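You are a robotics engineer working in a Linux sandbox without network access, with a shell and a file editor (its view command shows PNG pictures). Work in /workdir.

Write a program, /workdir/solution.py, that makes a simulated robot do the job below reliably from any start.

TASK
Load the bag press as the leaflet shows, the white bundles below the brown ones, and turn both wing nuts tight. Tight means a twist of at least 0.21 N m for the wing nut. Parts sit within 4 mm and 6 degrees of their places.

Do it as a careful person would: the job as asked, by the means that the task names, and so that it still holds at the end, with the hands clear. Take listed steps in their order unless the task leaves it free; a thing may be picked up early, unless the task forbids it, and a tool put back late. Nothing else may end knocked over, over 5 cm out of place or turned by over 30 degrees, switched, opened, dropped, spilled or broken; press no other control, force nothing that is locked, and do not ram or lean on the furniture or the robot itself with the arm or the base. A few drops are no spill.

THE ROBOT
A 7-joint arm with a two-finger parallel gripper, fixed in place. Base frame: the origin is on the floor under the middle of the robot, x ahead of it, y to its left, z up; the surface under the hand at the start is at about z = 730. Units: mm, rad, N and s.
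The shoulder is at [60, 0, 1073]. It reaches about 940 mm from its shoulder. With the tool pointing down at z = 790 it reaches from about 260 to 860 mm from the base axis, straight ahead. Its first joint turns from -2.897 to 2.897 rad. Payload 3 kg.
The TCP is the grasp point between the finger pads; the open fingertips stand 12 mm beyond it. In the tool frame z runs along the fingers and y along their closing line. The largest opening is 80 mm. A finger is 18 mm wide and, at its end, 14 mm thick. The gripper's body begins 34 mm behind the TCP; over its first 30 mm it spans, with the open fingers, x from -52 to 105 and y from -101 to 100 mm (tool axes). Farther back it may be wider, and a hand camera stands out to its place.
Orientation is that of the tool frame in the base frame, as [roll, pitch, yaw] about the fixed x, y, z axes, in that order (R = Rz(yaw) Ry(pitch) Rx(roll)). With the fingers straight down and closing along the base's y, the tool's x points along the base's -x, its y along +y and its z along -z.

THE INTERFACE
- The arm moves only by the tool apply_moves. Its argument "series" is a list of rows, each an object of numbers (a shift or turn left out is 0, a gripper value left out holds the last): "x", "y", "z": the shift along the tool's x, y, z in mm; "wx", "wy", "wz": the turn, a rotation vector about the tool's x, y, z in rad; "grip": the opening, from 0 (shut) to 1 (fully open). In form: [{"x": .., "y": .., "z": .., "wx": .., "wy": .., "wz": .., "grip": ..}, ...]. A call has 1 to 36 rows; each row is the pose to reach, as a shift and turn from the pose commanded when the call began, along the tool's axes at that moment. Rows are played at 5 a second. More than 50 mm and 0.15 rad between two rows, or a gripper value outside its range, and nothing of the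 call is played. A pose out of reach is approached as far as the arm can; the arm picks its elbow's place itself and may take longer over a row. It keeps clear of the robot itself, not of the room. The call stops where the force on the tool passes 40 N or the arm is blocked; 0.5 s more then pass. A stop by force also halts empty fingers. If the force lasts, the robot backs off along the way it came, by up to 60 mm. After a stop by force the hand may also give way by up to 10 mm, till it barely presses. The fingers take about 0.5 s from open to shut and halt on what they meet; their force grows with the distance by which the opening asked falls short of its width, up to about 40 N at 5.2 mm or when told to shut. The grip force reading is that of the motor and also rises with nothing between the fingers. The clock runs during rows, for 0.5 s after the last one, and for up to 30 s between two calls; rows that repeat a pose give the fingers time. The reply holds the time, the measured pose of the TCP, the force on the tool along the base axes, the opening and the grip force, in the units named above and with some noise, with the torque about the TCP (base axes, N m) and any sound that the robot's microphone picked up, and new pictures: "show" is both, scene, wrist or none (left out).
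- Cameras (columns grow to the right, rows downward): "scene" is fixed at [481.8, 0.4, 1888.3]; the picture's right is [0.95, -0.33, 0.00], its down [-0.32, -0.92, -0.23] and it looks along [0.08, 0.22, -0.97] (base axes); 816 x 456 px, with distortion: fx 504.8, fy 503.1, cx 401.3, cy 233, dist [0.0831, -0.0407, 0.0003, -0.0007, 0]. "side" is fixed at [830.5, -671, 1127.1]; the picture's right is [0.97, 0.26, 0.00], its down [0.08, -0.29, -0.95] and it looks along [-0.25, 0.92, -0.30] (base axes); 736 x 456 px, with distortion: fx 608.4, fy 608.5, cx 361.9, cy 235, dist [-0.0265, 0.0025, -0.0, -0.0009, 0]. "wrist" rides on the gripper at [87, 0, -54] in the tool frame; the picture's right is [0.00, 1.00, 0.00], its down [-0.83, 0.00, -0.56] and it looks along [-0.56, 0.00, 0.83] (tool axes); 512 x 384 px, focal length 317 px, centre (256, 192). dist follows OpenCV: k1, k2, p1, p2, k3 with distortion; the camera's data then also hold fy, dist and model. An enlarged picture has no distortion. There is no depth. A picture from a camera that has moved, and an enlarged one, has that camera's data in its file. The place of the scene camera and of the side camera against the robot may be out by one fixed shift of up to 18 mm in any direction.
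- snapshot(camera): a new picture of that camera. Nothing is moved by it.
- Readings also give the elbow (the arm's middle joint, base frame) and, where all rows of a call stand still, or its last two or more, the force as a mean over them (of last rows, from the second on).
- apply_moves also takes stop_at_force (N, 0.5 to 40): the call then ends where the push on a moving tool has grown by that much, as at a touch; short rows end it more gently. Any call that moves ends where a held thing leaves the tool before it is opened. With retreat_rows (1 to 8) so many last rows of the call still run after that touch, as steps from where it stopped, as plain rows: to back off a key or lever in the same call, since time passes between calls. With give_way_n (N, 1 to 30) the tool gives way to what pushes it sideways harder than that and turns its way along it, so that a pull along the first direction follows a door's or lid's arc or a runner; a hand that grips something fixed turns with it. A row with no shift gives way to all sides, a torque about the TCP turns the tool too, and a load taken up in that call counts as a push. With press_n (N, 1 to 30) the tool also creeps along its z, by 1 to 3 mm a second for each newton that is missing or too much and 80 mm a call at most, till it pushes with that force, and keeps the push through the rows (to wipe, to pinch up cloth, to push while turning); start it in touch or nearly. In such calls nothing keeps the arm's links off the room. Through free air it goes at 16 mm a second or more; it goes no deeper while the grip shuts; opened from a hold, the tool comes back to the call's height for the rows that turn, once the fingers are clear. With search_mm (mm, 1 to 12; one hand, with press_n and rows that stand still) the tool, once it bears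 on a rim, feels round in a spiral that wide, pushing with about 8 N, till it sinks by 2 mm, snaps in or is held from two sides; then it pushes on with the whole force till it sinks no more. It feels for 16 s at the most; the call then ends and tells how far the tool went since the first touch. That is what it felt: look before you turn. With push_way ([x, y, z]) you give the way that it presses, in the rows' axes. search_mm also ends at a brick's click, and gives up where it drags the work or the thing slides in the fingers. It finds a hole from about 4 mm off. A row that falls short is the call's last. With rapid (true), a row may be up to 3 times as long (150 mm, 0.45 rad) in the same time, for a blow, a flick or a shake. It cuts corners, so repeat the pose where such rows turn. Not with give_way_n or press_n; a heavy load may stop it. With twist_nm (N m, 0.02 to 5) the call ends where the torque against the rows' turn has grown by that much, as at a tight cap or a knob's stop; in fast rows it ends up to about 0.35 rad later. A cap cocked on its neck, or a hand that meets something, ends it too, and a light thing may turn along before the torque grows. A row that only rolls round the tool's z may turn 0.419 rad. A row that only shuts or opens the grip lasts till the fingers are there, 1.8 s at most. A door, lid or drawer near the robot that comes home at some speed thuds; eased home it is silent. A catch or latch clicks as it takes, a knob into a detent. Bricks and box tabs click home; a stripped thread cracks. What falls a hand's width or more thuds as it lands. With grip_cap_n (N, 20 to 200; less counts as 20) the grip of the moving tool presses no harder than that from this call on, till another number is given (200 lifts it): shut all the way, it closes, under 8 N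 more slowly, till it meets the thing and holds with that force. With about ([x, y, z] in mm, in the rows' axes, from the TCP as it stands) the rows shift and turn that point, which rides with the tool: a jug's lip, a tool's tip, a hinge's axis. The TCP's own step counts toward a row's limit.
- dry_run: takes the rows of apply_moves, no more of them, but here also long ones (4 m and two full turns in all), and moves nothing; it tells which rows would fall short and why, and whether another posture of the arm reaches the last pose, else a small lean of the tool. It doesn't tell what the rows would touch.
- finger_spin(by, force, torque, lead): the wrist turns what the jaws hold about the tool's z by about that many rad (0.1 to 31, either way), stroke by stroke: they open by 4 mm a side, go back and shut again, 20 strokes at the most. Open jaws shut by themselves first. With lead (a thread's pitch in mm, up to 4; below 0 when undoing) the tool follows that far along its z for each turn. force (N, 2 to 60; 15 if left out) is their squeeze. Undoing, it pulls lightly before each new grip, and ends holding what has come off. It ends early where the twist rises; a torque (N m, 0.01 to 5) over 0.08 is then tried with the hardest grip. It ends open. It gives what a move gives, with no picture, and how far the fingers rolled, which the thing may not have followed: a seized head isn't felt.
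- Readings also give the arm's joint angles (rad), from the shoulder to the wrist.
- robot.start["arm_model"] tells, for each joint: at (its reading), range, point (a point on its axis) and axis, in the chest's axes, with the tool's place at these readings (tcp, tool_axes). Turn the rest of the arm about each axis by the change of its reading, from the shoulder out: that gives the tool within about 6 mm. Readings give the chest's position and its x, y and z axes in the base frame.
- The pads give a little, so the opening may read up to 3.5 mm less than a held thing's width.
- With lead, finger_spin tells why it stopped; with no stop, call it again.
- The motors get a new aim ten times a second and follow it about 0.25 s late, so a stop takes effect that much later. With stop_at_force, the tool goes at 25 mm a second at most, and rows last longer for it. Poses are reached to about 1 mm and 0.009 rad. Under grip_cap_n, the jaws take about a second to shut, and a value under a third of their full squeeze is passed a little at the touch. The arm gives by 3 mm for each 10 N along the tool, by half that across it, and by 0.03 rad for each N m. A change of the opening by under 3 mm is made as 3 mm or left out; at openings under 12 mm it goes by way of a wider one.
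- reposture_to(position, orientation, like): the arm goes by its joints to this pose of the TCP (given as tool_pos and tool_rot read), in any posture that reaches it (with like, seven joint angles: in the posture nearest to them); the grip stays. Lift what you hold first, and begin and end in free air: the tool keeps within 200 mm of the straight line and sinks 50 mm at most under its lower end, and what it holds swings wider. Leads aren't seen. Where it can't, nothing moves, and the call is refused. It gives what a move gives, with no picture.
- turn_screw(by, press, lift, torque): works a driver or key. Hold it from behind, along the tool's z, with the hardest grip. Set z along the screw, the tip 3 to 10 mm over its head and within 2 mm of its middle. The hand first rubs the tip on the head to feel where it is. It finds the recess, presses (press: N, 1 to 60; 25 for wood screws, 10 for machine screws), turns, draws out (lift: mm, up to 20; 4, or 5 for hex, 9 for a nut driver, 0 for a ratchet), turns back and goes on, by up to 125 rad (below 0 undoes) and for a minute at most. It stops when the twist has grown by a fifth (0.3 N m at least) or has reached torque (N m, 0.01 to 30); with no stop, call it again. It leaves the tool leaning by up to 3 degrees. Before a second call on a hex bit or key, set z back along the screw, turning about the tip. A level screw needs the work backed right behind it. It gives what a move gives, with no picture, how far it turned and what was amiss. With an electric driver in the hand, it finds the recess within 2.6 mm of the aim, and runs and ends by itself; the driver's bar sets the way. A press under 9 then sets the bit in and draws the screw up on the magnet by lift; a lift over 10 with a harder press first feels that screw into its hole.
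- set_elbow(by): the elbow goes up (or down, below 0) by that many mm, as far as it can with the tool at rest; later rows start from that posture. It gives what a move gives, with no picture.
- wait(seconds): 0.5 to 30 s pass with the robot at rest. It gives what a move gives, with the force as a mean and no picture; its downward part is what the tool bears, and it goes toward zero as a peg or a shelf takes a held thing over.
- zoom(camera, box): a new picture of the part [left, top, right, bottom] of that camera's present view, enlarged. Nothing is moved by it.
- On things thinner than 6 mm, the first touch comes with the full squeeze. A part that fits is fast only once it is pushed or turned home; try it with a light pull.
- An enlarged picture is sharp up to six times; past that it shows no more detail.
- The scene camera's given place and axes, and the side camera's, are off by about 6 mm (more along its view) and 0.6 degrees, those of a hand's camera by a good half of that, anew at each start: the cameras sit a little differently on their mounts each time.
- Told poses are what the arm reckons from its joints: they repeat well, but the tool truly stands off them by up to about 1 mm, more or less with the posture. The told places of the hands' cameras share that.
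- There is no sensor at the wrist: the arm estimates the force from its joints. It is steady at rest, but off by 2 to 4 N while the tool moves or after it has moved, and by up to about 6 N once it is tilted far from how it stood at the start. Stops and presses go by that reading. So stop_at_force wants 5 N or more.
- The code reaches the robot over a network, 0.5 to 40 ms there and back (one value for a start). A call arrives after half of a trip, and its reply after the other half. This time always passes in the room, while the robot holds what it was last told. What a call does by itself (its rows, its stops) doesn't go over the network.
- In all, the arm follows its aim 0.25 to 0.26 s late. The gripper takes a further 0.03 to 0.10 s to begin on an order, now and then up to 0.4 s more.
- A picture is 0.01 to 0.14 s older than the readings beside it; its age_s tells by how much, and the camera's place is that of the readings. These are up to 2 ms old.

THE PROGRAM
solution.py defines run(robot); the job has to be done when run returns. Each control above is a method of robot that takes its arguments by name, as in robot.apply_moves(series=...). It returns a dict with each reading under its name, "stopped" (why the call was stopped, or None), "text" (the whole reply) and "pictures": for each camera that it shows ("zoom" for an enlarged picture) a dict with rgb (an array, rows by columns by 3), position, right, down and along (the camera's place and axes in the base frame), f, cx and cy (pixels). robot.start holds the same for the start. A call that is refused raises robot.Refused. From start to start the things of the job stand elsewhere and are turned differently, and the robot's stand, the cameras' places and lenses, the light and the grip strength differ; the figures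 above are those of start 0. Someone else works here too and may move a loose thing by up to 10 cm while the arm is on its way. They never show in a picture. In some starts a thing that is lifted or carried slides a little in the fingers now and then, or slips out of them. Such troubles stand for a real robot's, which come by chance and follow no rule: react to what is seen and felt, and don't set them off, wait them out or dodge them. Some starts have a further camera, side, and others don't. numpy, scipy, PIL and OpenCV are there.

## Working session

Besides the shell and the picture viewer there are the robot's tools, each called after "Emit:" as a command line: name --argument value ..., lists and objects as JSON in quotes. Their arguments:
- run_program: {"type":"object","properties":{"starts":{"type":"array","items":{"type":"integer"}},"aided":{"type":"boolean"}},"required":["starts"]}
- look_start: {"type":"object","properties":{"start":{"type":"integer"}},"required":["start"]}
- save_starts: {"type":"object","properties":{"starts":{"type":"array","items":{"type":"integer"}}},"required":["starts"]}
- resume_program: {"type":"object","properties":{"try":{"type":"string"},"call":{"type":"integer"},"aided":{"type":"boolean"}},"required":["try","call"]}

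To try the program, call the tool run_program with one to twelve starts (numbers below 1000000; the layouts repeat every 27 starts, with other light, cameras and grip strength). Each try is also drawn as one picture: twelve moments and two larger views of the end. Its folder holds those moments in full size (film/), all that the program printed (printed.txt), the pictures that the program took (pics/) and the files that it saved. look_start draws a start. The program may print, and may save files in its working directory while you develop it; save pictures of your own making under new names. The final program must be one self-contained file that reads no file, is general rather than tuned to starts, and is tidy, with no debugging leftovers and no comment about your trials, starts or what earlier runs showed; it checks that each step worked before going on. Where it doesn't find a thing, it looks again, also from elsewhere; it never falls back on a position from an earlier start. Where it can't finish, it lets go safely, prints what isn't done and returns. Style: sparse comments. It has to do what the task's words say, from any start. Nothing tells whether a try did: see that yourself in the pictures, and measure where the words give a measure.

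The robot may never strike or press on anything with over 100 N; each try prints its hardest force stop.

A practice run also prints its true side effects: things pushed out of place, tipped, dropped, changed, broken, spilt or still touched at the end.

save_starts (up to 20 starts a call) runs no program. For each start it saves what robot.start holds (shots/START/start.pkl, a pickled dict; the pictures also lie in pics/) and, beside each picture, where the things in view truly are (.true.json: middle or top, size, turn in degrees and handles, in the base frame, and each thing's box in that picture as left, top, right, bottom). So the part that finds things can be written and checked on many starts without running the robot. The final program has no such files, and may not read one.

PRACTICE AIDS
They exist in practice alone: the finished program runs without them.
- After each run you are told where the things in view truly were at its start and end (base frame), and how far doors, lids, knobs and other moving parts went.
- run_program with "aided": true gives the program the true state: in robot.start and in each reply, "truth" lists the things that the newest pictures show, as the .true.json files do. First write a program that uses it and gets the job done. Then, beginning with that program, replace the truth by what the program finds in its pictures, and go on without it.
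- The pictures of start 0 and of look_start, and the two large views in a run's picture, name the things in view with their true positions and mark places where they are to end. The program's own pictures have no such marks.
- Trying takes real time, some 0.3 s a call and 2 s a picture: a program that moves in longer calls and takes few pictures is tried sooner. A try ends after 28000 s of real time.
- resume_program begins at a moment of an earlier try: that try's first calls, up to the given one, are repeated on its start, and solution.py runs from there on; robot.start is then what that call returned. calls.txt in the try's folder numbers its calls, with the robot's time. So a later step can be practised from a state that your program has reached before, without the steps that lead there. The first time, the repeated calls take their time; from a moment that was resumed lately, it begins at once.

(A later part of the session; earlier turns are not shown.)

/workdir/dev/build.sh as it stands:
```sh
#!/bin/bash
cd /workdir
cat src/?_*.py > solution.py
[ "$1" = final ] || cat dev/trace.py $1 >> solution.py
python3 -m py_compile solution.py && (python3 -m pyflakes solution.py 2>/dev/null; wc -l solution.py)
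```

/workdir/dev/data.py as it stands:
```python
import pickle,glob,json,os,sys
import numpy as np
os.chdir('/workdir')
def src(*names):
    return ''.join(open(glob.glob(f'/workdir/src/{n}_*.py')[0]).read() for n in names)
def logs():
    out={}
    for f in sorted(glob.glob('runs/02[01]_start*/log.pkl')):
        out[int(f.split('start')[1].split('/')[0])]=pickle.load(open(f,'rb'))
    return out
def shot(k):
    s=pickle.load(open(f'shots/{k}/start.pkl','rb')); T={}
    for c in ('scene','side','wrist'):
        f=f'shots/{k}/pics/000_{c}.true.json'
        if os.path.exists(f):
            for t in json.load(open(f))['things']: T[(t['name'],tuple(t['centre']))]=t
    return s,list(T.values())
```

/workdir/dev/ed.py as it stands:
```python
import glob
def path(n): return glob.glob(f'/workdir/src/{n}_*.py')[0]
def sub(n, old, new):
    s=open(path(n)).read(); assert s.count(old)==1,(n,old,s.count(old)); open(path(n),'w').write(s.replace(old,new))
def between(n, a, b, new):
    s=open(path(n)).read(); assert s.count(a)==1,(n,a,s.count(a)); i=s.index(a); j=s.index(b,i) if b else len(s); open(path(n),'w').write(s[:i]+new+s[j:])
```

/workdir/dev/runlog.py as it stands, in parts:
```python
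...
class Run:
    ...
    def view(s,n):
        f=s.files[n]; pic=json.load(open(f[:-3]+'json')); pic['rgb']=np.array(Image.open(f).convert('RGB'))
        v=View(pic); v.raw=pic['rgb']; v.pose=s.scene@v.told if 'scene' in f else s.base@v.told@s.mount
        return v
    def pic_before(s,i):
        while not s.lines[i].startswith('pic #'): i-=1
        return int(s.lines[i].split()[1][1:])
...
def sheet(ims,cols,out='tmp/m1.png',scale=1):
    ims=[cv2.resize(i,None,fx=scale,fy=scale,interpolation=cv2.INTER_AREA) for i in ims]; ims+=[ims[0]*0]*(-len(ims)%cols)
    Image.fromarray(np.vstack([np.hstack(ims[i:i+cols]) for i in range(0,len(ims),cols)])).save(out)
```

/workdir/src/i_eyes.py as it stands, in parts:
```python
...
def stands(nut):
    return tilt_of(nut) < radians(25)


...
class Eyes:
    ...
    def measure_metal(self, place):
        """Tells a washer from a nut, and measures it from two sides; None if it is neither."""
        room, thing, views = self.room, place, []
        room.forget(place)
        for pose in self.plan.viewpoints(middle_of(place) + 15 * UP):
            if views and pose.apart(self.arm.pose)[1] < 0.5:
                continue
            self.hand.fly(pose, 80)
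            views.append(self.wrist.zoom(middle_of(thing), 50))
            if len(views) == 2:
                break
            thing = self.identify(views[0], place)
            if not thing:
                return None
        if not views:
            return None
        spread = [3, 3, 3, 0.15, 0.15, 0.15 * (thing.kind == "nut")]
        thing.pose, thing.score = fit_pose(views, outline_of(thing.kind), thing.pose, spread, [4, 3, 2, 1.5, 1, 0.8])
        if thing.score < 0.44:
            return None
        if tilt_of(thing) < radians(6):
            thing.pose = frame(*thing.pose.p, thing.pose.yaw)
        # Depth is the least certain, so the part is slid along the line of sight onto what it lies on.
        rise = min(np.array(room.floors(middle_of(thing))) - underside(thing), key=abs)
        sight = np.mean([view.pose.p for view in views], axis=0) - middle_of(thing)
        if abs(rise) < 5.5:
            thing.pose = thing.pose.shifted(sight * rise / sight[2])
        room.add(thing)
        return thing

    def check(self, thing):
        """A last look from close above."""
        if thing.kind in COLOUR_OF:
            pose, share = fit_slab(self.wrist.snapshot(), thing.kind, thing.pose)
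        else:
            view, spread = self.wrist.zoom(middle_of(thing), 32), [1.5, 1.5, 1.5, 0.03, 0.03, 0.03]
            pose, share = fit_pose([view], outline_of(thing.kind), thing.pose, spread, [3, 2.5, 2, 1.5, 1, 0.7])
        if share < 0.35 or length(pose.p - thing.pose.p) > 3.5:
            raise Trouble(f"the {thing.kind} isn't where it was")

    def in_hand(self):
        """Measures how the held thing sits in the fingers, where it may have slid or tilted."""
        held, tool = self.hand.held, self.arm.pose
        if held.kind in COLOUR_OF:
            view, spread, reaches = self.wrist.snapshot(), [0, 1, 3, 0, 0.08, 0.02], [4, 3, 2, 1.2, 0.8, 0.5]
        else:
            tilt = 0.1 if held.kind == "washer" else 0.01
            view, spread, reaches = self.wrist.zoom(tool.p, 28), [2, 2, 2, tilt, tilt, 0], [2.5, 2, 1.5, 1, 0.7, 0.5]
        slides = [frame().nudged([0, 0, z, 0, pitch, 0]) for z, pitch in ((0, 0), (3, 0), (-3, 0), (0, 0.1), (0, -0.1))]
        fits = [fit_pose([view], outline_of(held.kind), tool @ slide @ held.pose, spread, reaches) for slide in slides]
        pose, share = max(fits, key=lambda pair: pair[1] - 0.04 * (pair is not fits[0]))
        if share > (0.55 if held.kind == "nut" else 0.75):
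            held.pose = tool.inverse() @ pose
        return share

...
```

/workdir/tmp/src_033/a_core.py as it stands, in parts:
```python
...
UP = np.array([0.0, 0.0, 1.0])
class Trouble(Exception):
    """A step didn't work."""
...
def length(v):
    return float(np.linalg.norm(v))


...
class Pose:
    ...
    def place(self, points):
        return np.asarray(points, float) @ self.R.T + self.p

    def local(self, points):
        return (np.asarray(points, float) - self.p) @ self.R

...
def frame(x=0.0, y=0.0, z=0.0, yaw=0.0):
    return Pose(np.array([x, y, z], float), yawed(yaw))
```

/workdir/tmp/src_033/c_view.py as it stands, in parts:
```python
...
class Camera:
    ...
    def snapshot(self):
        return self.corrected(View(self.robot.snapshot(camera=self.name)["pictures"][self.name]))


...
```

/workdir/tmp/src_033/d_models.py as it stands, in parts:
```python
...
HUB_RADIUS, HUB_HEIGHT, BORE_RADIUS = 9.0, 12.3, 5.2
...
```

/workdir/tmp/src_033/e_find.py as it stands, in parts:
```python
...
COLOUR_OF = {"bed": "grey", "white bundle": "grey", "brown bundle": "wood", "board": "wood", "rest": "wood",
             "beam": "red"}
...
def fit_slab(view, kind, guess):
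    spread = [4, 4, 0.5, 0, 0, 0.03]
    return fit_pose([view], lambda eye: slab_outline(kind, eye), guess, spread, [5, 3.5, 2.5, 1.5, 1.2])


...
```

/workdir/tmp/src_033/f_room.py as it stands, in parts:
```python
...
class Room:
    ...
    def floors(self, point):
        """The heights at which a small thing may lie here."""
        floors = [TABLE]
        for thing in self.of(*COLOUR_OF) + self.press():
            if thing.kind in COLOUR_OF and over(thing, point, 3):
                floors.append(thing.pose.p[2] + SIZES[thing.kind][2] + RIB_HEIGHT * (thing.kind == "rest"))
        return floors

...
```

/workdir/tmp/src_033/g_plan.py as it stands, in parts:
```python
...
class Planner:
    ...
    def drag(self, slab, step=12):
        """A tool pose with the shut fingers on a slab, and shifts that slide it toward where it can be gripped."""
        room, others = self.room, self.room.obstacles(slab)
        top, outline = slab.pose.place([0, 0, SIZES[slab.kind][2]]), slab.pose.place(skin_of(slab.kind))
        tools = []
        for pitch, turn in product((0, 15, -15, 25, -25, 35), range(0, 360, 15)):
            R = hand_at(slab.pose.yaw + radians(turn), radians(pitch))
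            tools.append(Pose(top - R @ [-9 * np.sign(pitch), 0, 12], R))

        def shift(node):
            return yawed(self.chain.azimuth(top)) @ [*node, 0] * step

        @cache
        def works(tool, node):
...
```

View /workdir/tmp/m1.png

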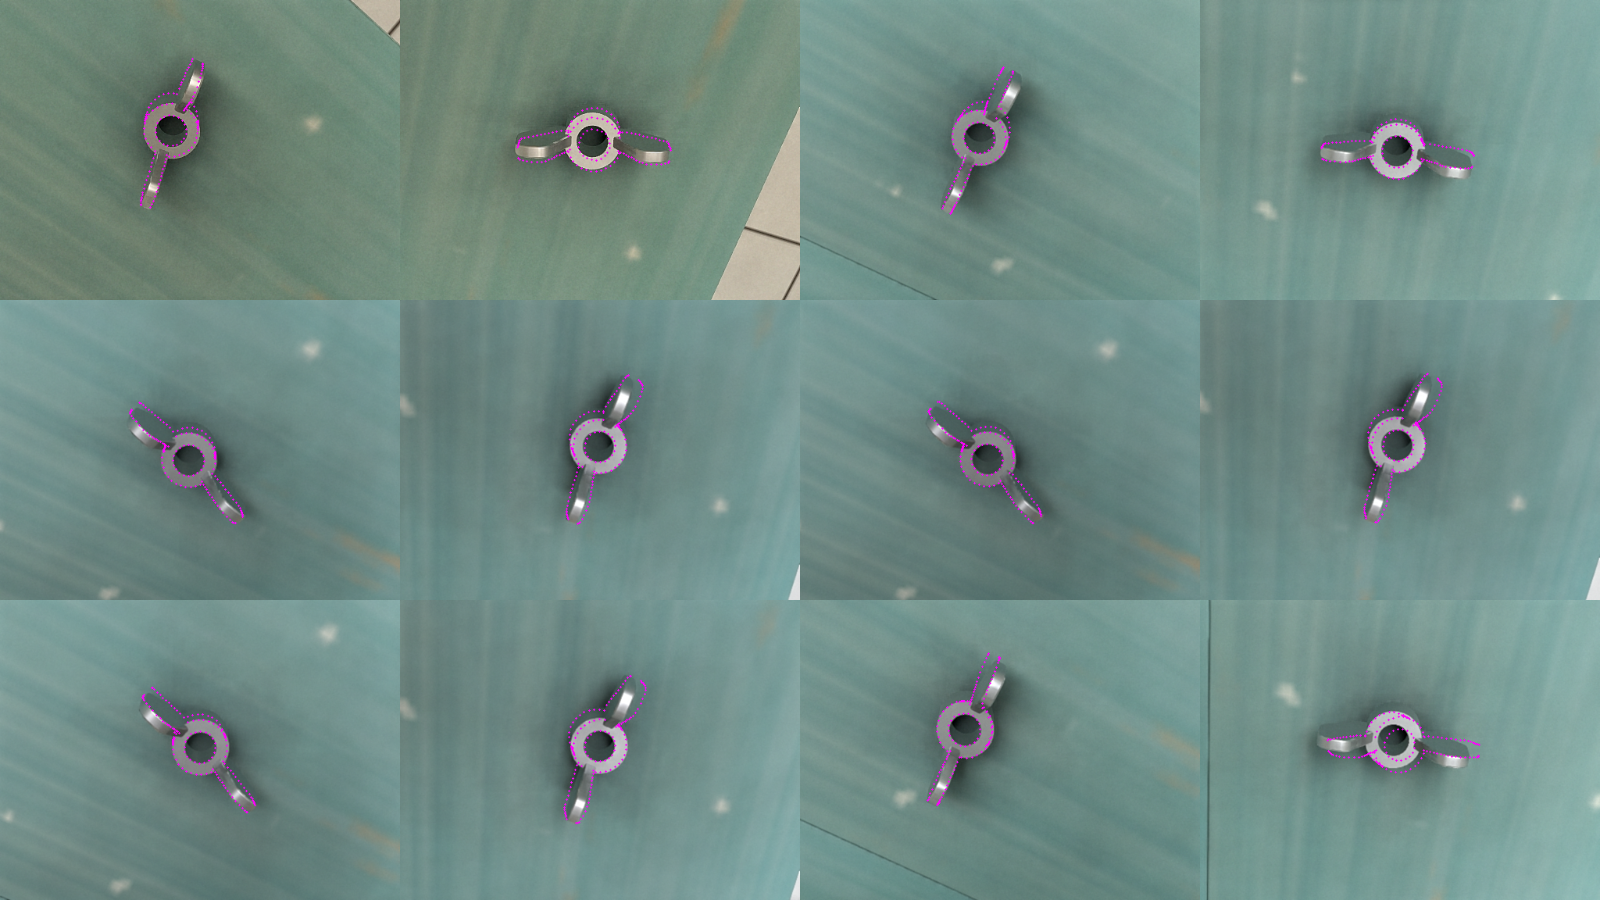

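```bash
cd /workdir; grep -h 'in_hand nut' runs/033*/log.txt | sed 's/^ *//'; grep -h 'in_hand b' runs/033*/log.txt | awk '{print $3,$NF}' | sort | tr '\n' ' '; grep -h 'in_hand w' runs/033*/log.txt | awk '{print $NF}' | sort | tr '\n' ' '; echo; for k in board beam 'white bundle' 'brown bundle' washer nut; do echo $k; grep -h -A2 "> check $k" runs/033*/log.txt | grep ' fit' | awk '{print $NF}' | sort | tr '\n' ' '; echo; done
```

```text
= in_hand nut [0.6, 0.0, -0.7] [-0.0, -0.0, -0.0] 0.57
= in_hand nut [0.7, -0.2, -0.7] [-0.1, -0.0, 0.0] 0.58
= in_hand nut [0.0, 0.0, 0.0] [0.0, 0.0, 0.0] 0.55
= in_hand nut [1.9, 0.3, -0.6] [-0.1, -0.1, 0.0] 0.56
= in_hand nut [1.4, 0.1, -0.5] [0.3, -0.2, -0.0] 0.61
= in_hand nut [1.0, 0.0, -0.5] [0.2, -0.1, 0.0] 0.62
= in_hand nut [2.1, -0.1, -0.6] [-0.2, -0.0, 0.0] 0.56
= in_hand nut [0.0, 0.0, 0.0] [0.0, 0.0, 0.0] 0.49
= in_hand nut [1.1, 0.0, -0.8] [-0.1, -0.1, 0.0] 0.58
= in_hand nut [1.1, 0.0, -0.6] [0.1, -0.1, 0.0] 0.58
= in_hand nut [2.5, -0.2, 0.7] [0.2, 5.8, 0.0] 0.55
= in_hand nut [1.6, -0.0, -0.8] [-0.0, -0.1, -0.0] 0.59
= in_hand nut [0.0, 0.0, 0.0] [0.0, 0.0, 0.0] 0.38
= in_hand nut [0.0, 0.0, 0.0] [0.0, 0.0, 0.0] 0.42
= in_hand nut [0.0, 0.0, 0.0] [0.0, 0.0, 0.0] 0.55
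= in_hand nut [0.0, 0.0, 0.0] [0.0, 0.0, 0.0] 0.46
= in_hand nut [1.1, 0.1, -0.9] [0.1, -0.1, 0.0] 0.64
= in_hand nut [1.3, 0.1, -1.3] [-0.1, -0.0, 0.0] 0.55
= in_hand nut [1.1, -0.2, -0.6] [0.1, -0.1, 0.0] 0.56
beam 0.93 beam 0.93 beam 0.97 beam 0.97 beam 0.97 beam 0.98 beam 0.99 beam 0.99 beam 1.00 board 0.56 board 0.57 board 0.57 board 0.57 board 0.58 board 0.58 board 0.59 board 0.64 board 0.93 board 0.95 board 0.95 board 0.97 board 0.97 board 0.97 board 0.97 board 0.98 board 0.98 board 0.98 board 0.98 board 0.98 board 0.98 board 0.98 board 0.98 board 0.98 board 0.99 board 0.99 board 0.99 board 0.99 board 0.99 board 0.99 board 0.99 board 0.99 board 0.99 board 0.99 board 0.99 0.86 0.86 0.89 0.90 0.91 0.92 0.93 0.93 0.94 0.94 0.94 0.95 0.95 0.96 0.96 0.96 0.97 0.97 0.97 
board
0.04 0.36 0.55 0.81 0.82 0.82 0.82 0.82 0.83 0.83 0.83 0.97 0.97 0.97 0.98 0.98 0.98 0.98 0.98 0.98 0.98 0.98 0.98 0.98 0.98 0.98 0.99 0.99 0.99 0.99 0.99 0.99 0.99 0.99 0.99 0.99 0.99 1.00 1.00 
beam
0.94 0.97 0.98 0.98 0.98 0.98 0.99 0.99 0.99 
white bundle
0.57 0.60 0.61 0.65 0.65 0.66 0.66 0.66 0.67 0.68 0.71 0.71 0.71 0.72 0.73 0.76 0.76 0.78 0.78 0.79 0.79 0.80 0.80 0.81 0.81 0.81 0.81 0.83 0.85 0.85 
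brown bundle
0.16 0.71 0.72 0.74 0.74 0.74 0.75 0.75 0.75 0.77 0.77 0.77 0.77 0.78 0.80 0.81 0.81 0.82 0.84 
washer
0.93 0.94 0.94 0.95 0.95 0.96 0.96 0.96 0.97 0.97 0.97 0.97 0.97 0.98 0.98 0.99 0.99 0.99 0.99 
nut
0.00 0.17 0.46 0.47 0.47 0.47 0.50 0.51 0.54 0.54 0.55 0.55 0.56 0.56 0.59 0.59 0.61 0.61 0.61 0.62 0.62 0.62 0.64 0.65 0.66 0.66 0.67 0.67 0.68 0.68 0.68 0.68 0.69 0.74 0.75 0.76 0.77 0.78 0.79 0.79 0.79 0.80 0.80 0.81 0.82 0.83 0.83 0.83 0.84 0.85 0.86 0.87 0.88 
```

```bash
cd /workdir; cat > tmp/a.py <<'E'
exec(open('/workdir/dev/runlog.py').read())
ims=[]
for d in sorted(glob.glob('runs/033_start*')):
    if not open(d+'/log.txt').read().count('in_hand'): continue
    r=Run(d[5:])
    for i,l in enumerate(r.lines):
        if l.startswith('= in_hand'):
            sh=float(l.split()[-1])
            if sh<(0.5 if 'nut' in l else .7):
                print(d[-2:],l); ims.append(r.view(r.pic_before(i)).raw)
sheet([cv2.resize(i,(384,288)) for i in ims[:12]],4)
E
python3 tmp/a.py
```

```text
32 = in_hand nut [0.0, 0.0, 0.0] [0.0, 0.0, 0.0] 0.49
34 = in_hand board [0.0, 0.0, 0.0] [0.0, 0.0, 0.0] 0.57
34 = in_hand board [0.0, 0.0, 0.0] [0.0, 0.0, 0.0] 0.58
34 = in_hand board [0.0, 0.0, 0.0] [0.0, 0.0, 0.0] 0.56
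34 = in_hand board [0.0, 0.0, 0.0] [0.0, 0.0, 0.0] 0.57
34 = in_hand board [0.0, 0.0, 0.0] [0.0, 0.0, 0.0] 0.59
34 = in_hand board [0.0, 0.0, 0.0] [0.0, 0.0, 0.0] 0.64
34 = in_hand board [0.0, 0.0, 0.0] [0.0, 0.0, 0.0] 0.57
34 = in_hand board [0.0, 0.0, 0.0] [0.0, 0.0, 0.0] 0.58
38 = in_hand nut [0.0, 0.0, 0.0] [0.0, 0.0, 0.0] 0.38
38 = in_hand nut [0.0, 0.0, 0.0] [0.0, 0.0, 0.0] 0.42
44 = in_hand nut [0.0, 0.0, 0.0] [0.0, 0.0, 0.0] 0.46
```

View /workdir/tmp/m1.png

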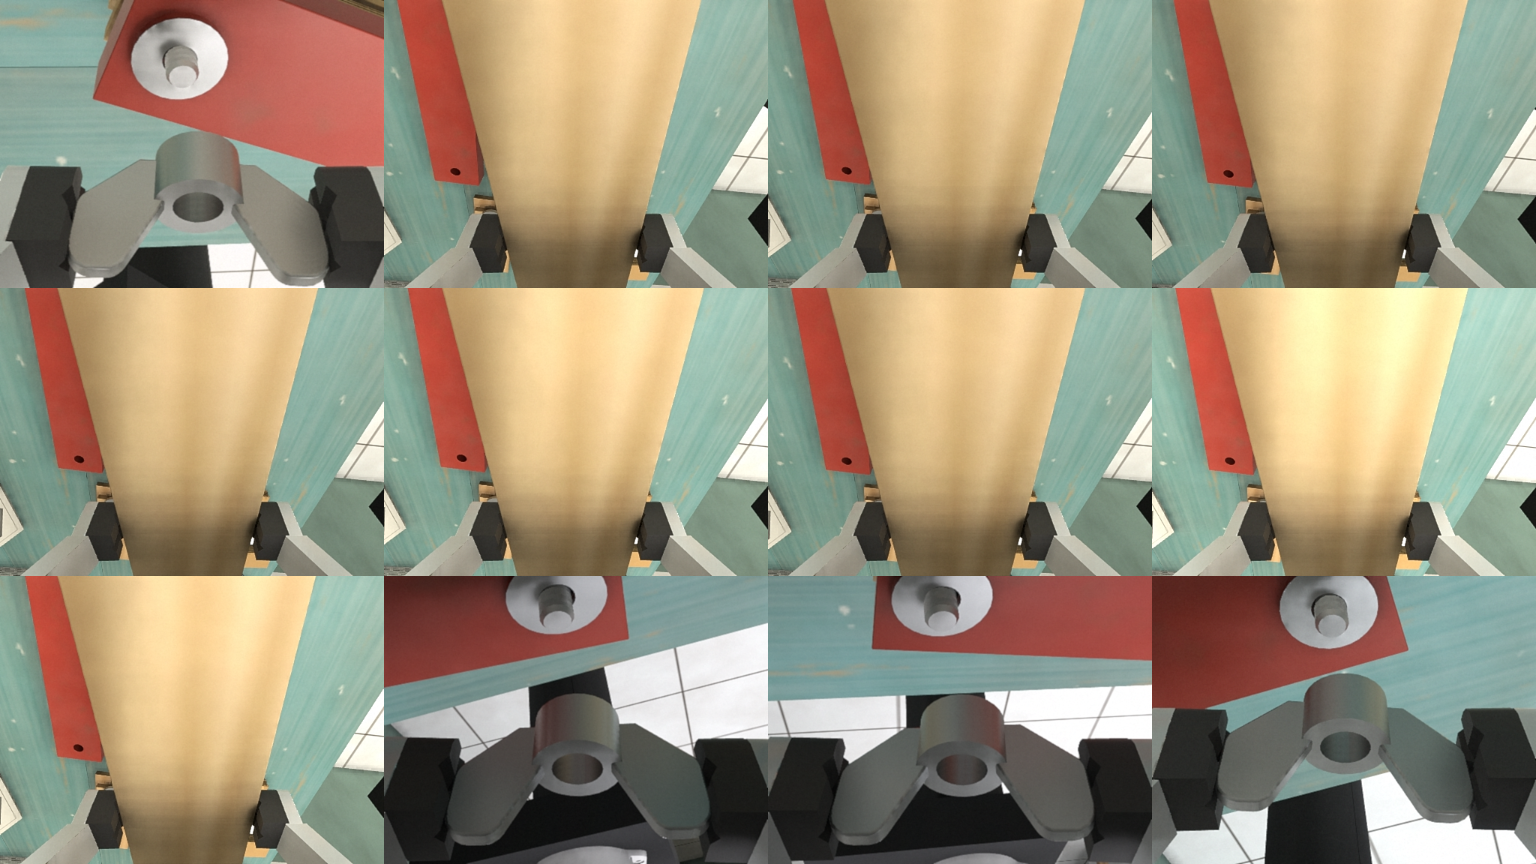

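```bash
cd /workdir; cat > tmp/e.py <<'E'
exec(open('dev/ed.py').read())
sub('i','''        spread = [3, 3, 3, 0.15, 0.15, 0.15 * (thing.kind == "nut")]
''','''        spread = [3, 3, 3, 0.15, 0.15, 0.15 * (thing.kind == "nut")]
        if thing.kind == "nut" and stands(thing):
            # Its sides mirror the table, so its tilt can't be told; it stands flat on its hub.
            floor = min(room.floors(thing.pose.p), key=lambda z: abs(z - thing.pose.p[2]))
            thing.pose = frame(*thing.pose.place(HUB_HEIGHT * UP)[:2], floor, thing.pose.yaw)
            spread = [3, 3, 1, 0, 0, 0.15]
''')
sub('i','''        """A last look from close above."""
        if thing.kind in COLOUR_OF:
            pose, share = fit_slab(self.wrist.snapshot(), thing.kind, thing.pose)
''','''        """A last look from close above, which places a slab more exactly."""
        if thing.kind in COLOUR_OF:
            pose, share = fit_slab(self.wrist.snapshot(), thing.kind, thing.pose)
''')
sub('i','''        if share < 0.35 or length(pose.p - thing.pose.p) > 3.5:
            raise Trouble(f"the {thing.kind} isn't where it was")
''','''        if share < (0.55 if thing.kind in ("board", "beam") else 0.35) or length(pose.p - thing.pose.p) > 3.5:
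            raise Trouble(f"the {thing.kind} isn't where it was")
        if "bundle" in thing.kind:
            thing.pose = thing.pose @ frame(thing.pose.local(pose.p)[0])
''')
sub('i','''which places a slab more exactly''','''which also places a bundle's end more exactly''')
sub('i','(0.55 if held.kind == "nut" else 0.75)','(0.48 if held.kind == "nut" else 0.75)')
sub('g','product((0, 15, -15, 25, -25, 35), range(0, 360, 15))','product((0, 25, -25, 35), range(0, 360, 15))')
E
python3 tmp/e.py; (time python3 dev/t_plan.py) 2>&1 | sort -n
```

```text
0 3s bro:23/25 bea:24/0 raise42 loose32
real	2m30.656s
sys	0m0.665s
user	4m39.195s
1 41s bea:26/25 bea:49/25 bea:72/25 bea:23/-25 bea:125/-25 w755/-8 w755/-8 raise-20 loose-15
2 12s boa:37/0 bea:23/0 raise30 raise35
3 5s bro:43/0 loose32 loose32
4 1s loose0 loose-15
5 1s w758/0 loose0 loose0
6 5s bea:163/25 bea:37/25 raise35 loose-15
7 8s boa:43/0 bea:24/0 raise-26 raise42
8 1s raise35 raise30
9 1s boa:23/25 loose0 loose-15
10 8s bea:23/0 raise42 loose-15
11 5s whi:53/25 bea:12/0 raise42 loose38
12 6s whi:33/25 awk11/24 bea:12/0 raise35 raise42
13 27s bea:160/0 raise-20 raise42
14 2s bea:36/25 w758/0 raise42 loose15
15 18s bro:50/25 w758/0 raise-20 loose0
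16 47s whi:26/0 bro:24/0 bea:156/0 bea:12/0 raise35 loose0
17 2s bro:37/25 w758/0 loose0 loose15
18 4s bea:23/0 raise35 loose38
19 9s boa:43/0 bro:23/0 raise42 loose0
20 7s boa:43/0 raise42 loose0
21 11s boa:49/0 raise-26 loose0
22 5s bea:36/0 raise35 loose32
23 1s raise42 loose-15
24 19s boa:37/0 bea:43/0 w758/0 loose-15 loose-15
25 5s boa:33/0 boa:83/25 loose-15 loose0
26 24s bea:16/0 w758/0 raise-20 loose38
```

```bash
cd /workdir; cat > tmp/e.py <<'E'
exec(open('dev/ed.py').read())
sub('g','product((0, 25, -25, 35), range(0, 360, 15))','product((0, 25, -25, 35, 15, -15), range(0, 360, 15))')
E
python3 tmp/e.py; python3 dev/t_plan.py 1 6 12 15 25 | sort -n; dev/build.sh
```

```text
1 35s bea:156/15 bea:24/15 bea:98/-25 w755/-8 w755/-8 raise-20 loose-15
6 6s bea:163/25 bea:37/25 raise35 loose-15
12 6s whi:33/25 awk11/24 bea:12/0 raise35 raise42
15 19s bro:50/25 w758/0 raise-20 loose0
25 6s boa:33/0 boa:83/25 loose-15 loose0
1987 solution.py
```

Emit:
run_program --starts '[34,41,42,46,47,48,49,50,51,28,30,33]'

```text
start 34: the program ran to its end; ended at 1009 s after 694 calls; force stops 0; side effects: none; picture: runs/035_start34/film.png
truly, at the start (base frame, mm): press bed middle [543.0, -52.0, 801.0], turned -83.0 degrees; white bag bundle middle [459.0, 240.0, 738.0], turned 1.0 degrees; press board middle [511.0, -251.0, 735.0], turned 2.0 degrees; white bag bundle middle [403.0, -46.0, 738.0], turned 96.0 degrees; press board middle [486.0, -334.0, 735.0], turned 1.0 degrees; brown bag bundle middle [486.0, 163.0, 738.0], turned -3.0 degrees; press board middle [602.0, -463.0, 735.0], turned 174.0 degrees; brown bag bundle middle [428.0, 320.0, 738.0], turned 4.0 degrees; press beam middle [665.0, -13.0, 741.0], turned 87.0 degrees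; washer middle [637.0, 238.0, 748.0], turned -95.0 degrees; washer middle [632.0, 183.0, 748.0], turned -95.0 degrees; wing nut middle [548.0, 391.0, 739.0], turned -92.0 degrees; wing nut middle [389.0, 408.0, 739.0], turned 41.0 degrees
truly, at the end (base frame, mm): press bed middle [543.0, -53.0, 801.0], turned -83.0 degrees; white bag bundle middle [543.0, -55.0, 776.0], turned -83.0 degrees; press board middle [542.0, -54.0, 815.0], turned 97.0 degrees; white bag bundle middle [543.0, -54.0, 751.0], turned 97.0 degrees; press board middle [543.0, -53.0, 764.0], turned 97.0 degrees; brown bag bundle middle [544.0, -53.0, 802.0], turned -83.0 degrees; press board middle [542.0, -53.0, 789.0], turned -83.0 degrees; brown bag bundle middle [543.0, -53.0, 828.0], turned -83.0 degrees; press beam middle [542.0, -55.0, 846.0], turned 97.0 degrees; washer middle [529.0, 54.0, 859.0], turned -115.0 degrees; washer middle [556.0, -161.0, 859.0], turned -120.0 degrees; wing nut middle [529.0, 54.0, 874.0], turned -103.0 degrees; wing nut middle [557.0, -161.0, 874.0], turned -6.0 degrees
calls 694 troubles: check the white bundle isn't where it was

start 41: the program ran to its end; ended at 1251 s after 863 calls; force stops 0; side effects: none; picture: runs/035_start41/film.png
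truly, at the start (base frame, mm): press bed middle [462.0, 444.0, 801.0], turned -55.0 degrees; white bag bundle middle [184.0, 568.0, 738.0], turned 47.0 degrees; press board middle [688.0, 389.0, 735.0], turned 45.0 degrees; white bag bundle middle [359.0, 344.0, 738.0], turned -63.0 degrees; press board middle [656.0, 237.0, 735.0], turned 48.0 degrees; brown bag bundle middle [253.0, 523.0, 738.0], turned 49.0 degrees; press board middle [839.0, 158.0, 735.0], turned 32.0 degrees; brown bag bundle middle [98.0, 637.0, 738.0], turned -107.0 degrees; press beam middle [446.0, 725.0, 741.0], turned -45.0 degrees; washer middle [312.0, 681.0, 748.0], turned -55.0 degrees; washer middle [344.0, 636.0, 748.0], turned -55.0 degrees; wing nut middle [139.0, 798.0, 739.0], turned -3.0 degrees; wing nut middle [272.0, 762.0, 747.0], turned -147.0 degrees; washer rest middle [301.0, 697.0, 738.0], turned -55.0 degrees
truly, at the end (base frame, mm): press bed middle [463.0, 444.0, 801.0], turned -56.0 degrees; white bag bundle middle [464.0, 445.0, 776.0], turned -56.0 degrees; press board middle [464.0, 445.0, 789.0], turned 124.0 degrees; white bag bundle middle [463.0, 444.0, 751.0], turned -55.0 degrees; press board middle [463.0, 445.0, 764.0], turned 124.0 degrees; brown bag bundle middle [463.0, 445.0, 802.0], turned -55.0 degrees; press board middle [464.0, 445.0, 815.0], turned -56.0 degrees; brown bag bundle middle [464.0, 446.0, 827.0], turned 125.0 degrees; press beam middle [464.0, 444.0, 846.0], turned -56.0 degrees; washer middle [403.0, 534.0, 859.0], turned -75.0 degrees; washer middle [525.0, 355.0, 859.0], turned -88.0 degrees; wing nut middle [403.0, 533.0, 874.0], turned -127.0 degrees; wing nut middle [524.0, 354.0, 874.0], turned -28.0 degrees
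calls 863 troubles: take the washer slipped out | hold_over row 4: the held thing left the tool | set_down row 9: the held thing left the tool | set_down row 4: the held thing left the tool

start 42: the program ran to its end; ended at 1138 s after 774 calls; force stops 0; side effects: none; picture: runs/035_start42/film.png
truly, at the start (base frame, mm): press bed middle [309.0, 385.0, 801.0], turned -136.0 degrees; white bag bundle middle [149.0, 473.0, 738.0], turned 41.0 degrees; press board middle [600.0, 257.0, 735.0], turned 57.0 degrees; white bag bundle middle [378.0, 177.0, 738.0], turned -71.0 degrees; press board middle [653.0, 114.0, 735.0], turned 28.0 degrees; brown bag bundle middle [215.0, 428.0, 738.0], turned 46.0 degrees; press board middle [732.0, 19.0, 735.0], turned 40.0 degrees; brown bag bundle middle [48.0, 570.0, 738.0], turned -23.0 degrees; press beam middle [363.0, 662.0, 741.0], turned 132.0 degrees; washer middle [258.0, 587.0, 748.0], turned -43.0 degrees; washer middle [298.0, 550.0, 748.0], turned -43.0 degrees; wing nut middle [154.0, 637.0, 739.0], turned -86.0 degrees; wing nut middle [97.0, 714.0, 739.0], turned -74.0 degrees
truly, at the end (base frame, mm): press bed middle [308.0, 384.0, 801.0], turned -136.0 degrees; white bag bundle middle [309.0, 384.0, 776.0], turned 44.0 degrees; press board middle [309.0, 385.0, 764.0], turned 45.0 degrees; white bag bundle middle [309.0, 386.0, 751.0], turned 44.0 degrees; press board middle [309.0, 384.0, 789.0], turned 45.0 degrees; brown bag bundle middle [308.0, 383.0, 828.0], turned 45.0 degrees; press board middle [310.0, 384.0, 815.0], turned 44.0 degrees; brown bag bundle middle [310.0, 384.0, 802.0], turned -136.0 degrees; press beam middle [309.0, 383.0, 846.0], turned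 44.0 degrees; washer middle [386.0, 460.0, 859.0], turned -59.0 degrees; washer middle [231.0, 308.0, 859.0], turned -44.0 degrees; wing nut middle [386.0, 460.0, 874.0], turned -72.0 degrees; wing nut middle [231.0, 309.0, 874.0], turned -49.0 degrees
calls 774 troubles: take the grip missed the nut

start 46: the program ran to its end; ended at 1021 s after 704 calls; force stops 0; side effects: none; picture: runs/035_start46/film.png
truly, at the start (base frame, mm): press bed middle [426.0, 294.0, 801.0], turned -30.0 degrees; white bag bundle middle [167.0, 477.0, 738.0], turned 40.0 degrees; press board middle [602.0, 190.0, 735.0], turned 51.0 degrees; white bag bundle middle [311.0, 209.0, 738.0], turned -54.0 degrees; press board middle [683.0, 117.0, 735.0], turned 42.0 degrees; brown bag bundle middle [224.0, 391.0, 738.0], turned 62.0 degrees; press board middle [700.0, -17.0, 735.0], turned -145.0 degrees; brown bag bundle middle [107.0, 610.0, 738.0], turned -40.0 degrees; press beam middle [520.0, 423.0, 741.0], turned 119.0 degrees; washer middle [299.0, 562.0, 748.0], turned -50.0 degrees; washer middle [334.0, 520.0, 748.0], turned -50.0 degrees; wing nut middle [48.0, 506.0, 739.0], turned 148.0 degrees; wing nut middle [406.0, 603.0, 739.0], turned 77.0 degrees; washer rest middle [286.0, 578.0, 738.0], turned -50.0 degrees
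truly, at the end (base frame, mm): press bed middle [426.0, 294.0, 801.0], turned -30.0 degrees; white bag bundle middle [427.0, 296.0, 776.0], turned -30.0 degrees; press board middle [427.0, 294.0, 815.0], turned 150.0 degrees; white bag bundle middle [426.0, 295.0, 751.0], turned -30.0 degrees; press board middle [427.0, 294.0, 764.0], turned 150.0 degrees; brown bag bundle middle [427.0, 296.0, 802.0], turned -30.0 degrees; press board middle [427.0, 295.0, 789.0], turned -30.0 degrees; brown bag bundle middle [426.0, 295.0, 828.0], turned -30.0 degrees; press beam middle [426.0, 295.0, 846.0], turned 150.0 degrees; washer middle [332.0, 349.0, 859.0], turned -65.0 degrees; washer middle [520.0, 240.0, 859.0], turned -81.0 degrees; wing nut middle [519.0, 240.0, 874.0], turned 97.0 degrees; wing nut middle [333.0, 348.0, 874.0], turned 54.0 degrees
calls 704 troubles:

start 47: the program ran to its end; ended at 1709 s after 1187 calls; force stops 0; side effects: none; picture: runs/035_start47/film.png
truly, at the start (base frame, mm): press bed middle [414.0, 337.0, 801.0], turned -40.0 degrees; white bag bundle middle [157.0, 487.0, 738.0], turned 41.0 degrees; press board middle [549.0, 192.0, 735.0], turned 38.0 degrees; white bag bundle middle [338.0, 220.0, 738.0], turned -52.0 degrees; press board middle [632.0, 148.0, 735.0], turned 45.0 degrees; brown bag bundle middle [209.0, 417.0, 738.0], turned 51.0 degrees; press board middle [730.0, 110.0, 735.0], turned -142.0 degrees; brown bag bundle middle [56.0, 622.0, 738.0], turned 142.0 degrees; press beam middle [576.0, 440.0, 741.0], turned -46.0 degrees; washer middle [271.0, 585.0, 748.0], turned -39.0 degrees; washer middle [314.0, 551.0, 748.0], turned -39.0 degrees; wing nut middle [240.0, 637.0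, 747.0], turned 31.0 degrees; wing nut middle [363.0, 634.0, 739.0], turned 7.0 degrees
truly, at the end (base frame, mm): press bed middle [413.0, 337.0, 801.0], turned -40.0 degrees; white bag bundle middle [413.0, 337.0, 778.0], turned -40.0 degrees; press board middle [413.0, 338.0, 817.0], turned 140.0 degrees; white bag bundle middle [413.0, 337.0, 752.0], turned -40.0 degrees; press board middle [413.0, 338.0, 765.0], turned 140.0 degrees; brown bag bundle middle [414.0, 337.0, 804.0], turned -40.0 degrees; press board middle [414.0, 337.0, 791.0], turned -40.0 degrees; brown bag bundle middle [413.0, 338.0, 830.0], turned 140.0 degrees; press beam middle [415.0, 336.0, 849.0], turned -40.0 degrees; washer middle [331.0, 405.0, 862.0], turned -54.0 degrees; washer middle [497.0, 268.0, 862.0], turned -68.0 degrees; wing nut middle [240.0, 637.0, 747.0], turned 33.0 degrees; wing nut middle [496.0, 268.0, 877.0], turned -72.0 degrees
Stopped at wing nut 2: no nut is to be found within reach. Not done: wing nut 2, tightening the wing nuts.
calls 1187 troubles: take the board slipped out | check the beam isn't where it was | stand_nut no nut is to be found within reach | stand_nut no nut is to be found within reach | stand_nut no nut is to be found within reach | stand_nut no nut is to be found within reach | stand_nut no nut is to be found within reach | stand_nut no nut is to be found within reach | stand_nut no nut is to be found within reach | stand_nut no nut is to be found within reach

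start 48: the program ran to its end; ended at 1028 s after 712 calls; force stops 0; side effects: none; picture: runs/035_start48/film.png
truly, at the start (base frame, mm): press bed middle [418.0, 404.0, 801.0], turned -41.0 degrees; white bag bundle middle [145.0, 527.0, 738.0], turned 28.0 degrees; press board middle [561.0, 278.0, 735.0], turned 47.0 degrees; white bag bundle middle [385.0, 189.0, 738.0], turned 128.0 degrees; press board middle [599.0, 144.0, 735.0], turned 43.0 degrees; brown bag bundle middle [248.0, 373.0, 738.0], turned -7.0 degrees; press board middle [748.0, 80.0, 735.0], turned 59.0 degrees; brown bag bundle middle [55.0, 789.0, 738.0], turned -20.0 degrees; press beam middle [502.0, 512.0, 741.0], turned -55.0 degrees; washer middle [268.0, 638.0, 748.0], turned -43.0 degrees; washer middle [308.0, 600.0, 748.0], turned -43.0 degrees; wing nut middle [201.0, 814.0, 739.0], turned -138.0 degrees; wing nut middle [380.0, 676.0, 739.0], turned 50.0 degrees
truly, at the end (base frame, mm): press bed middle [418.0, 404.0, 801.0], turned -42.0 degrees; white bag bundle middle [419.0, 406.0, 776.0], turned -41.0 degrees; press board middle [419.0, 405.0, 815.0], turned 138.0 degrees; white bag bundle middle [419.0, 404.0, 751.0], turned 139.0 degrees; press board middle [418.0, 404.0, 764.0], turned 139.0 degrees; brown bag bundle middle [418.0, 404.0, 802.0], turned -41.0 degrees; press board middle [419.0, 404.0, 789.0], turned 138.0 degrees; brown bag bundle middle [419.0, 404.0, 828.0], turned -42.0 degrees; press beam middle [418.0, 405.0, 846.0], turned -42.0 degrees; washer middle [338.0, 476.0, 859.0], turned -60.0 degrees; washer middle [500.0, 332.0, 859.0], turned -75.0 degrees; wing nut middle [499.0, 332.0, 874.0], turned 106.0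 degrees; wing nut middle [337.0, 475.0, 874.0], turned 129.0 degrees
calls 712 troubles: check the brown bundle isn't where it was

start 49: the program ran to its end; ended at 1044 s after 709 calls; force stops 0; side effects: none; picture: runs/035_start49/film.png
truly, at the start (base frame, mm): press bed middle [467.0, 381.0, 801.0], turned 128.0 degrees; white bag bundle middle [180.0, 536.0, 738.0], turned 48.0 degrees; press board middle [564.0, 200.0, 735.0], turned 41.0 degrees; white bag bundle middle [393.0, 268.0, 738.0], turned 136.0 degrees; press board middle [654.0, 142.0, 735.0], turned 42.0 degrees; brown bag bundle middle [242.0, 461.0, 738.0], turned 33.0 degrees; press board middle [744.0, 68.0, 735.0], turned -121.0 degrees; brown bag bundle middle [57.0, 656.0, 738.0], turned 172.0 degrees; press beam middle [558.0, 544.0, 741.0], turned -26.0 degrees; washer middle [295.0, 629.0, 748.0], turned -40.0 degrees; washer middle [337.0, 594.0, 748.0], turned -40.0 degrees; wing nut middle [400.0, 698.0, 739.0], turned -137.0 degrees; wing nut middle [329.0, 545.0, 739.0], turned -124.0 degrees; washer rest middle [279.0, 642.0, 738.0], turned -40.0 degrees
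truly, at the end (base frame, mm): press bed middle [469.0, 380.0, 801.0], turned 128.0 degrees; white bag bundle middle [469.0, 380.0, 776.0], turned -52.0 degrees; press board middle [468.0, 380.0, 764.0], turned -53.0 degrees; white bag bundle middle [470.0, 379.0, 751.0], turned 128.0 degrees; press board middle [470.0, 381.0, 789.0], turned 128.0 degrees; brown bag bundle middle [469.0, 381.0, 802.0], turned -52.0 degrees; press board middle [469.0, 380.0, 815.0], turned -52.0 degrees; brown bag bundle middle [469.0, 381.0, 827.0], turned 128.0 degrees; press beam middle [470.0, 379.0, 846.0], turned -52.0 degrees; washer middle [403.0, 465.0, 859.0], turned -57.0 degrees; washer middle [536.0, 294.0, 859.0], turned -90.0 degrees; wing nut middle [535.0, 294.0, 874.0], turned -35.0 degrees; wing nut middle [402.0, 465.0, 874.0], turned -16.0 degrees
calls 709 troubles:

start 50: the program ran to its end; ended at 976 s after 679 calls; force stops 0; side effects: none; picture: runs/035_start50/film.png
truly, at the start (base frame, mm): press bed middle [424.0, 443.0, 801.0], turned -53.0 degrees; white bag bundle middle [187.0, 598.0, 738.0], turned 42.0 degrees; press board middle [596.0, 302.0, 735.0], turned 48.0 degrees; white bag bundle middle [353.0, 327.0, 738.0], turned -33.0 degrees; press board middle [729.0, 308.0, 735.0], turned 48.0 degrees; brown bag bundle middle [217.0, 506.0, 738.0], turned 39.0 degrees; press board middle [769.0, 81.0, 735.0], turned 77.0 degrees; brown bag bundle middle [103.0, 719.0, 738.0], turned -36.0 degrees; press beam middle [495.0, 642.0, 741.0], turned 128.0 degrees; washer middle [296.0, 685.0, 748.0], turned -50.0 degrees; washer middle [331.0, 642.0, 748.0], turned -50.0 degrees; wing nut middle [148.0, 794.0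, 739.0], turned 90.0 degrees; wing nut middle [50.0, 656.0, 739.0], turned 45.0 degrees
truly, at the end (base frame, mm): press bed middle [424.0, 443.0, 801.0], turned -53.0 degrees; white bag bundle middle [425.0, 444.0, 776.0], turned -53.0 degrees; press board middle [425.0, 444.0, 764.0], turned 127.0 degrees; white bag bundle middle [425.0, 442.0, 751.0], turned -53.0 degrees; press board middle [425.0, 444.0, 815.0], turned 127.0 degrees; brown bag bundle middle [424.0, 443.0, 802.0], turned -53.0 degrees; press board middle [425.0, 444.0, 789.0], turned 127.0 degrees; brown bag bundle middle [425.0, 444.0, 828.0], turned -53.0 degrees; press beam middle [425.0, 444.0, 846.0], turned 127.0 degrees; washer middle [360.0, 530.0, 859.0], turned -64.0 degrees; washer middle [490.0, 356.0, 859.0], turned -81.0 degrees; wing nut middle [489.0, 356.0, 874.0], turned 51.0 degrees; wing nut middle [359.0, 529.0, 874.0], turned 79.0 degrees
calls 679 troubles:

start 51: the program ran to its end; ended at 1088 s after 718 calls; force stops 0; side effects: none; picture: runs/035_start51/film.png
truly, at the start (base frame, mm): press bed middle [552.0, 347.0, 801.0], turned -41.0 degrees; white bag bundle middle [289.0, 520.0, 738.0], turned -27.0 degrees; press board middle [693.0, 196.0, 735.0], turned -141.0 degrees; white bag bundle middle [460.0, 247.0, 738.0], turned -74.0 degrees; press board middle [746.0, 124.0, 735.0], turned 45.0 degrees; brown bag bundle middle [366.0, 726.0, 738.0], turned 140.0 degrees; press board middle [820.0, 0.0, 735.0], turned -151.0 degrees; brown bag bundle middle [192.0, 697.0, 738.0], turned -116.0 degrees; press beam middle [626.0, 433.0, 741.0], turned -46.0 degrees; washer middle [406.0, 557.0, 748.0], turned -49.0 degrees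; washer middle [442.0, 516.0, 748.0], turned -49.0 degrees; wing nut middle [546.0, 641.0, 739.0], turned -90.0 degrees; wing nut middle [659.0, 528.0, 739.0], turned 172.0 degrees
truly, at the end (base frame, mm): press bed middle [552.0, 347.0, 801.0], turned -41.0 degrees; white bag bundle middle [553.0, 348.0, 776.0], turned -41.0 degrees; press board middle [552.0, 347.0, 815.0], turned -41.0 degrees; white bag bundle middle [552.0, 347.0, 751.0], turned -41.0 degrees; press board middle [552.0, 347.0, 763.0], turned 139.0 degrees; brown bag bundle middle [553.0, 346.0, 828.0], turned 139.0 degrees; press board middle [552.0, 348.0, 789.0], turned -41.0 degrees; brown bag bundle middle [552.0, 348.0, 802.0], turned 139.0 degrees; press beam middle [552.0, 347.0, 847.0], turned -41.0 degrees; washer middle [470.0, 418.0, 859.0], turned -65.0 degrees; washer middle [634.0, 276.0, 859.0], turned -79.0 degrees; wing nut middle [633.0, 276.0, 874.0], turned -106.0 degrees; wing nut middle [470.0, 417.0, 874.0], turned 114.0 degrees
calls 718 troubles:

start 28: the program ran to its end; ended at 970 s after 667 calls; force stops 0; side effects: none; picture: runs/035_start28/film.png
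truly, at the start (base frame, mm): press bed middle [725.0, -12.0, 801.0], turned -90.0 degrees; white bag bundle middle [663.0, 278.0, 738.0], turned -3.0 degrees; press board middle [682.0, -206.0, 735.0], turned -4.0 degrees; white bag bundle middle [562.0, -59.0, 738.0], turned -77.0 degrees; press board middle [733.0, -314.0, 735.0], turned 2.0 degrees; brown bag bundle middle [657.0, 188.0, 738.0], turned 2.0 degrees; press board middle [670.0, -470.0, 735.0], turned -19.0 degrees; brown bag bundle middle [624.0, 374.0, 738.0], turned 9.0 degrees; press beam middle [888.0, -7.0, 741.0], turned -64.0 degrees; washer middle [820.0, 255.0, 748.0], turned -81.0 degrees; washer middle [829.0, 201.0, 748.0], turned -81.0 degrees; wing nut middle [576.0, 505.0, 739.0], turned -51.0 degrees; wing nut middle [670.0, 507.0, 739.0], turned -16.0 degrees
truly, at the end (base frame, mm): press bed middle [725.0, -12.0, 801.0], turned -90.0 degrees; white bag bundle middle [726.0, -11.0, 778.0], turned -90.0 degrees; press board middle [725.0, -12.0, 765.0], turned -90.0 degrees; white bag bundle middle [727.0, -14.0, 752.0], turned -90.0 degrees; press board middle [726.0, -12.0, 791.0], turned 90.0 degrees; brown bag bundle middle [725.0, -12.0, 804.0], turned -90.0 degrees; press board middle [725.0, -13.0, 817.0], turned -90.0 degrees; brown bag bundle middle [726.0, -12.0, 830.0], turned -90.0 degrees; press beam middle [726.0, -13.0, 849.0], turned -90.0 degrees; washer middle [726.0, 95.0, 862.0], turned -96.0 degrees; washer middle [725.0, -121.0, 862.0], turned -111.0 degrees; wing nut middle [550.0, 245.0, 739.0], turned 172.0 degrees; wing nut middle [518.0, 214.0, 739.0], turned -125.0 degrees
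Stopped at wing nut 1: the hand met something over the nut. Not done: wing nut 1, wing nut 2, tightening the wing nuts.
calls 667 troubles: hold_over row 6: the held thing left the tool | take the nut slipped out | take the hand met something over the nut | take the hand met something over the nut | take the hand met something over the nut | take the hand met something over the nut | take the hand met something over the nut | take the hand met something over the nut | take the hand met something over the nut

start 30: the program ran to its end; ended at 1714 s after 1345 calls; force stops 0; side effects: bp nut1 on the floor; picture: runs/035_start30/film.png
truly, at the start (base frame, mm): press bed middle [405.0, 423.0, 801.0], turned -41.0 degrees; white bag bundle middle [167.0, 577.0, 738.0], turned 48.0 degrees; press board middle [631.0, 364.0, 735.0], turned 46.0 degrees; white bag bundle middle [289.0, 379.0, 738.0], turned 131.0 degrees; press board middle [637.0, 245.0, 735.0], turned 50.0 degrees; brown bag bundle middle [252.0, 550.0, 738.0], turned 45.0 degrees; press board middle [746.0, 60.0, 735.0], turned -7.0 degrees; brown bag bundle middle [76.0, 757.0, 738.0], turned 119.0 degrees; press beam middle [531.0, 551.0, 741.0], turned 148.0 degrees; washer middle [319.0, 686.0, 748.0], turned -48.0 degrees; washer middle [356.0, 645.0, 748.0], turned -48.0 degrees; wing nut middle [455.0, 769.0, 739.0], turned 169.0 degrees; wing nut middle [382.0, 800.0, 739.0], turned -84.0 degrees
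truly, at the end (base frame, mm): press bed middle [405.0, 423.0, 801.0], turned -42.0 degrees; white bag bundle middle [406.0, 424.0, 778.0], turned -42.0 degrees; press board middle [405.0, 423.0, 791.0], turned 139.0 degrees; white bag bundle middle [406.0, 424.0, 752.0], turned 138.0 degrees; press board middle [405.0, 424.0, 765.0], turned 138.0 degrees; brown bag bundle middle [405.0, 423.0, 830.0], turned -42.0 degrees; press board middle [405.0, 423.0, 817.0], turned -41.0 degrees; brown bag bundle middle [404.0, 424.0, 804.0], turned 138.0 degrees; press beam middle [405.0, 422.0, 849.0], turned 139.0 degrees; washer middle [486.0, 351.0, 862.0], turned -78.0 degrees; washer middle [325.0, 494.0, 862.0], turned -48.0 degrees; wing nut middle [486.0, 351.0, 877.0], turned 116.0 degrees; wing nut middle [477.0, 341.0, 8.0], turned 148.0 degrees
Stopped at wing nut 2: no nut is to be found within reach. Not done: wing nut 2, tightening the wing nuts.
calls 1345 troubles: check the board isn't where it was | set_down row 6: the held thing left the tool | take the nut slipped out | stand_nut no nut is to be found within reach | stand_nut no nut is to be found within reach | stand_nut no nut is to be found within reach | stand_nut no nut is to be found within reach | stand_nut no nut is to be found within reach | stand_nut no nut is to be found within reach | stand_nut no nut is to be found within reach | stand_nut no nut is to be found within reach

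start 33: the program ran to its end; ended at 1138 s after 766 calls; force stops 0; side effects: none; picture: runs/035_start33/film.png
truly, at the start (base frame, mm): press bed middle [511.0, 425.0, 801.0], turned -40.0 degrees; white bag bundle middle [246.0, 573.0, 738.0], turned 47.0 degrees; press board middle [627.0, 262.0, 735.0], turned 47.0 degrees; white bag bundle middle [411.0, 340.0, 738.0], turned -60.0 degrees; press board middle [711.0, 230.0, 735.0], turned 45.0 degrees; brown bag bundle middle [309.0, 505.0, 738.0], turned 47.0 degrees; press board middle [846.0, 135.0, 735.0], turned -97.0 degrees; brown bag bundle middle [128.0, 649.0, 738.0], turned -16.0 degrees; press beam middle [455.0, 749.0, 741.0], turned -42.0 degrees; washer middle [358.0, 715.0, 748.0], turned -36.0 degrees; washer middle [403.0, 683.0, 748.0], turned -36.0 degrees; wing nut middle [186.0, 727.0, 739.0], turned -139.0 degrees; wing nut middle [416.0, 597.0, 739.0], turned -32.0 degrees
truly, at the end (base frame, mm): press bed middle [511.0, 424.0, 801.0], turned -40.0 degrees; white bag bundle middle [511.0, 424.0, 776.0], turned -40.0 degrees; press board middle [512.0, 424.0, 764.0], turned -40.0 degrees; white bag bundle middle [512.0, 424.0, 751.0], turned -40.0 degrees; press board middle [512.0, 425.0, 789.0], turned 140.0 degrees; brown bag bundle middle [511.0, 425.0, 801.0], turned -40.0 degrees; press board middle [512.0, 425.0, 814.0], turned -40.0 degrees; brown bag bundle middle [512.0, 424.0, 827.0], turned -40.0 degrees; press beam middle [512.0, 424.0, 846.0], turned -40.0 degrees; washer middle [595.0, 355.0, 859.0], turned -61.0 degrees; washer middle [428.0, 494.0, 859.0], turned -60.0 degrees; wing nut middle [594.0, 355.0, 874.0], turned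 -33.0 degrees; wing nut middle [428.0, 493.0, 874.0], turned -96.0 degrees
calls 766 troubles: check the board isn't where it was
```

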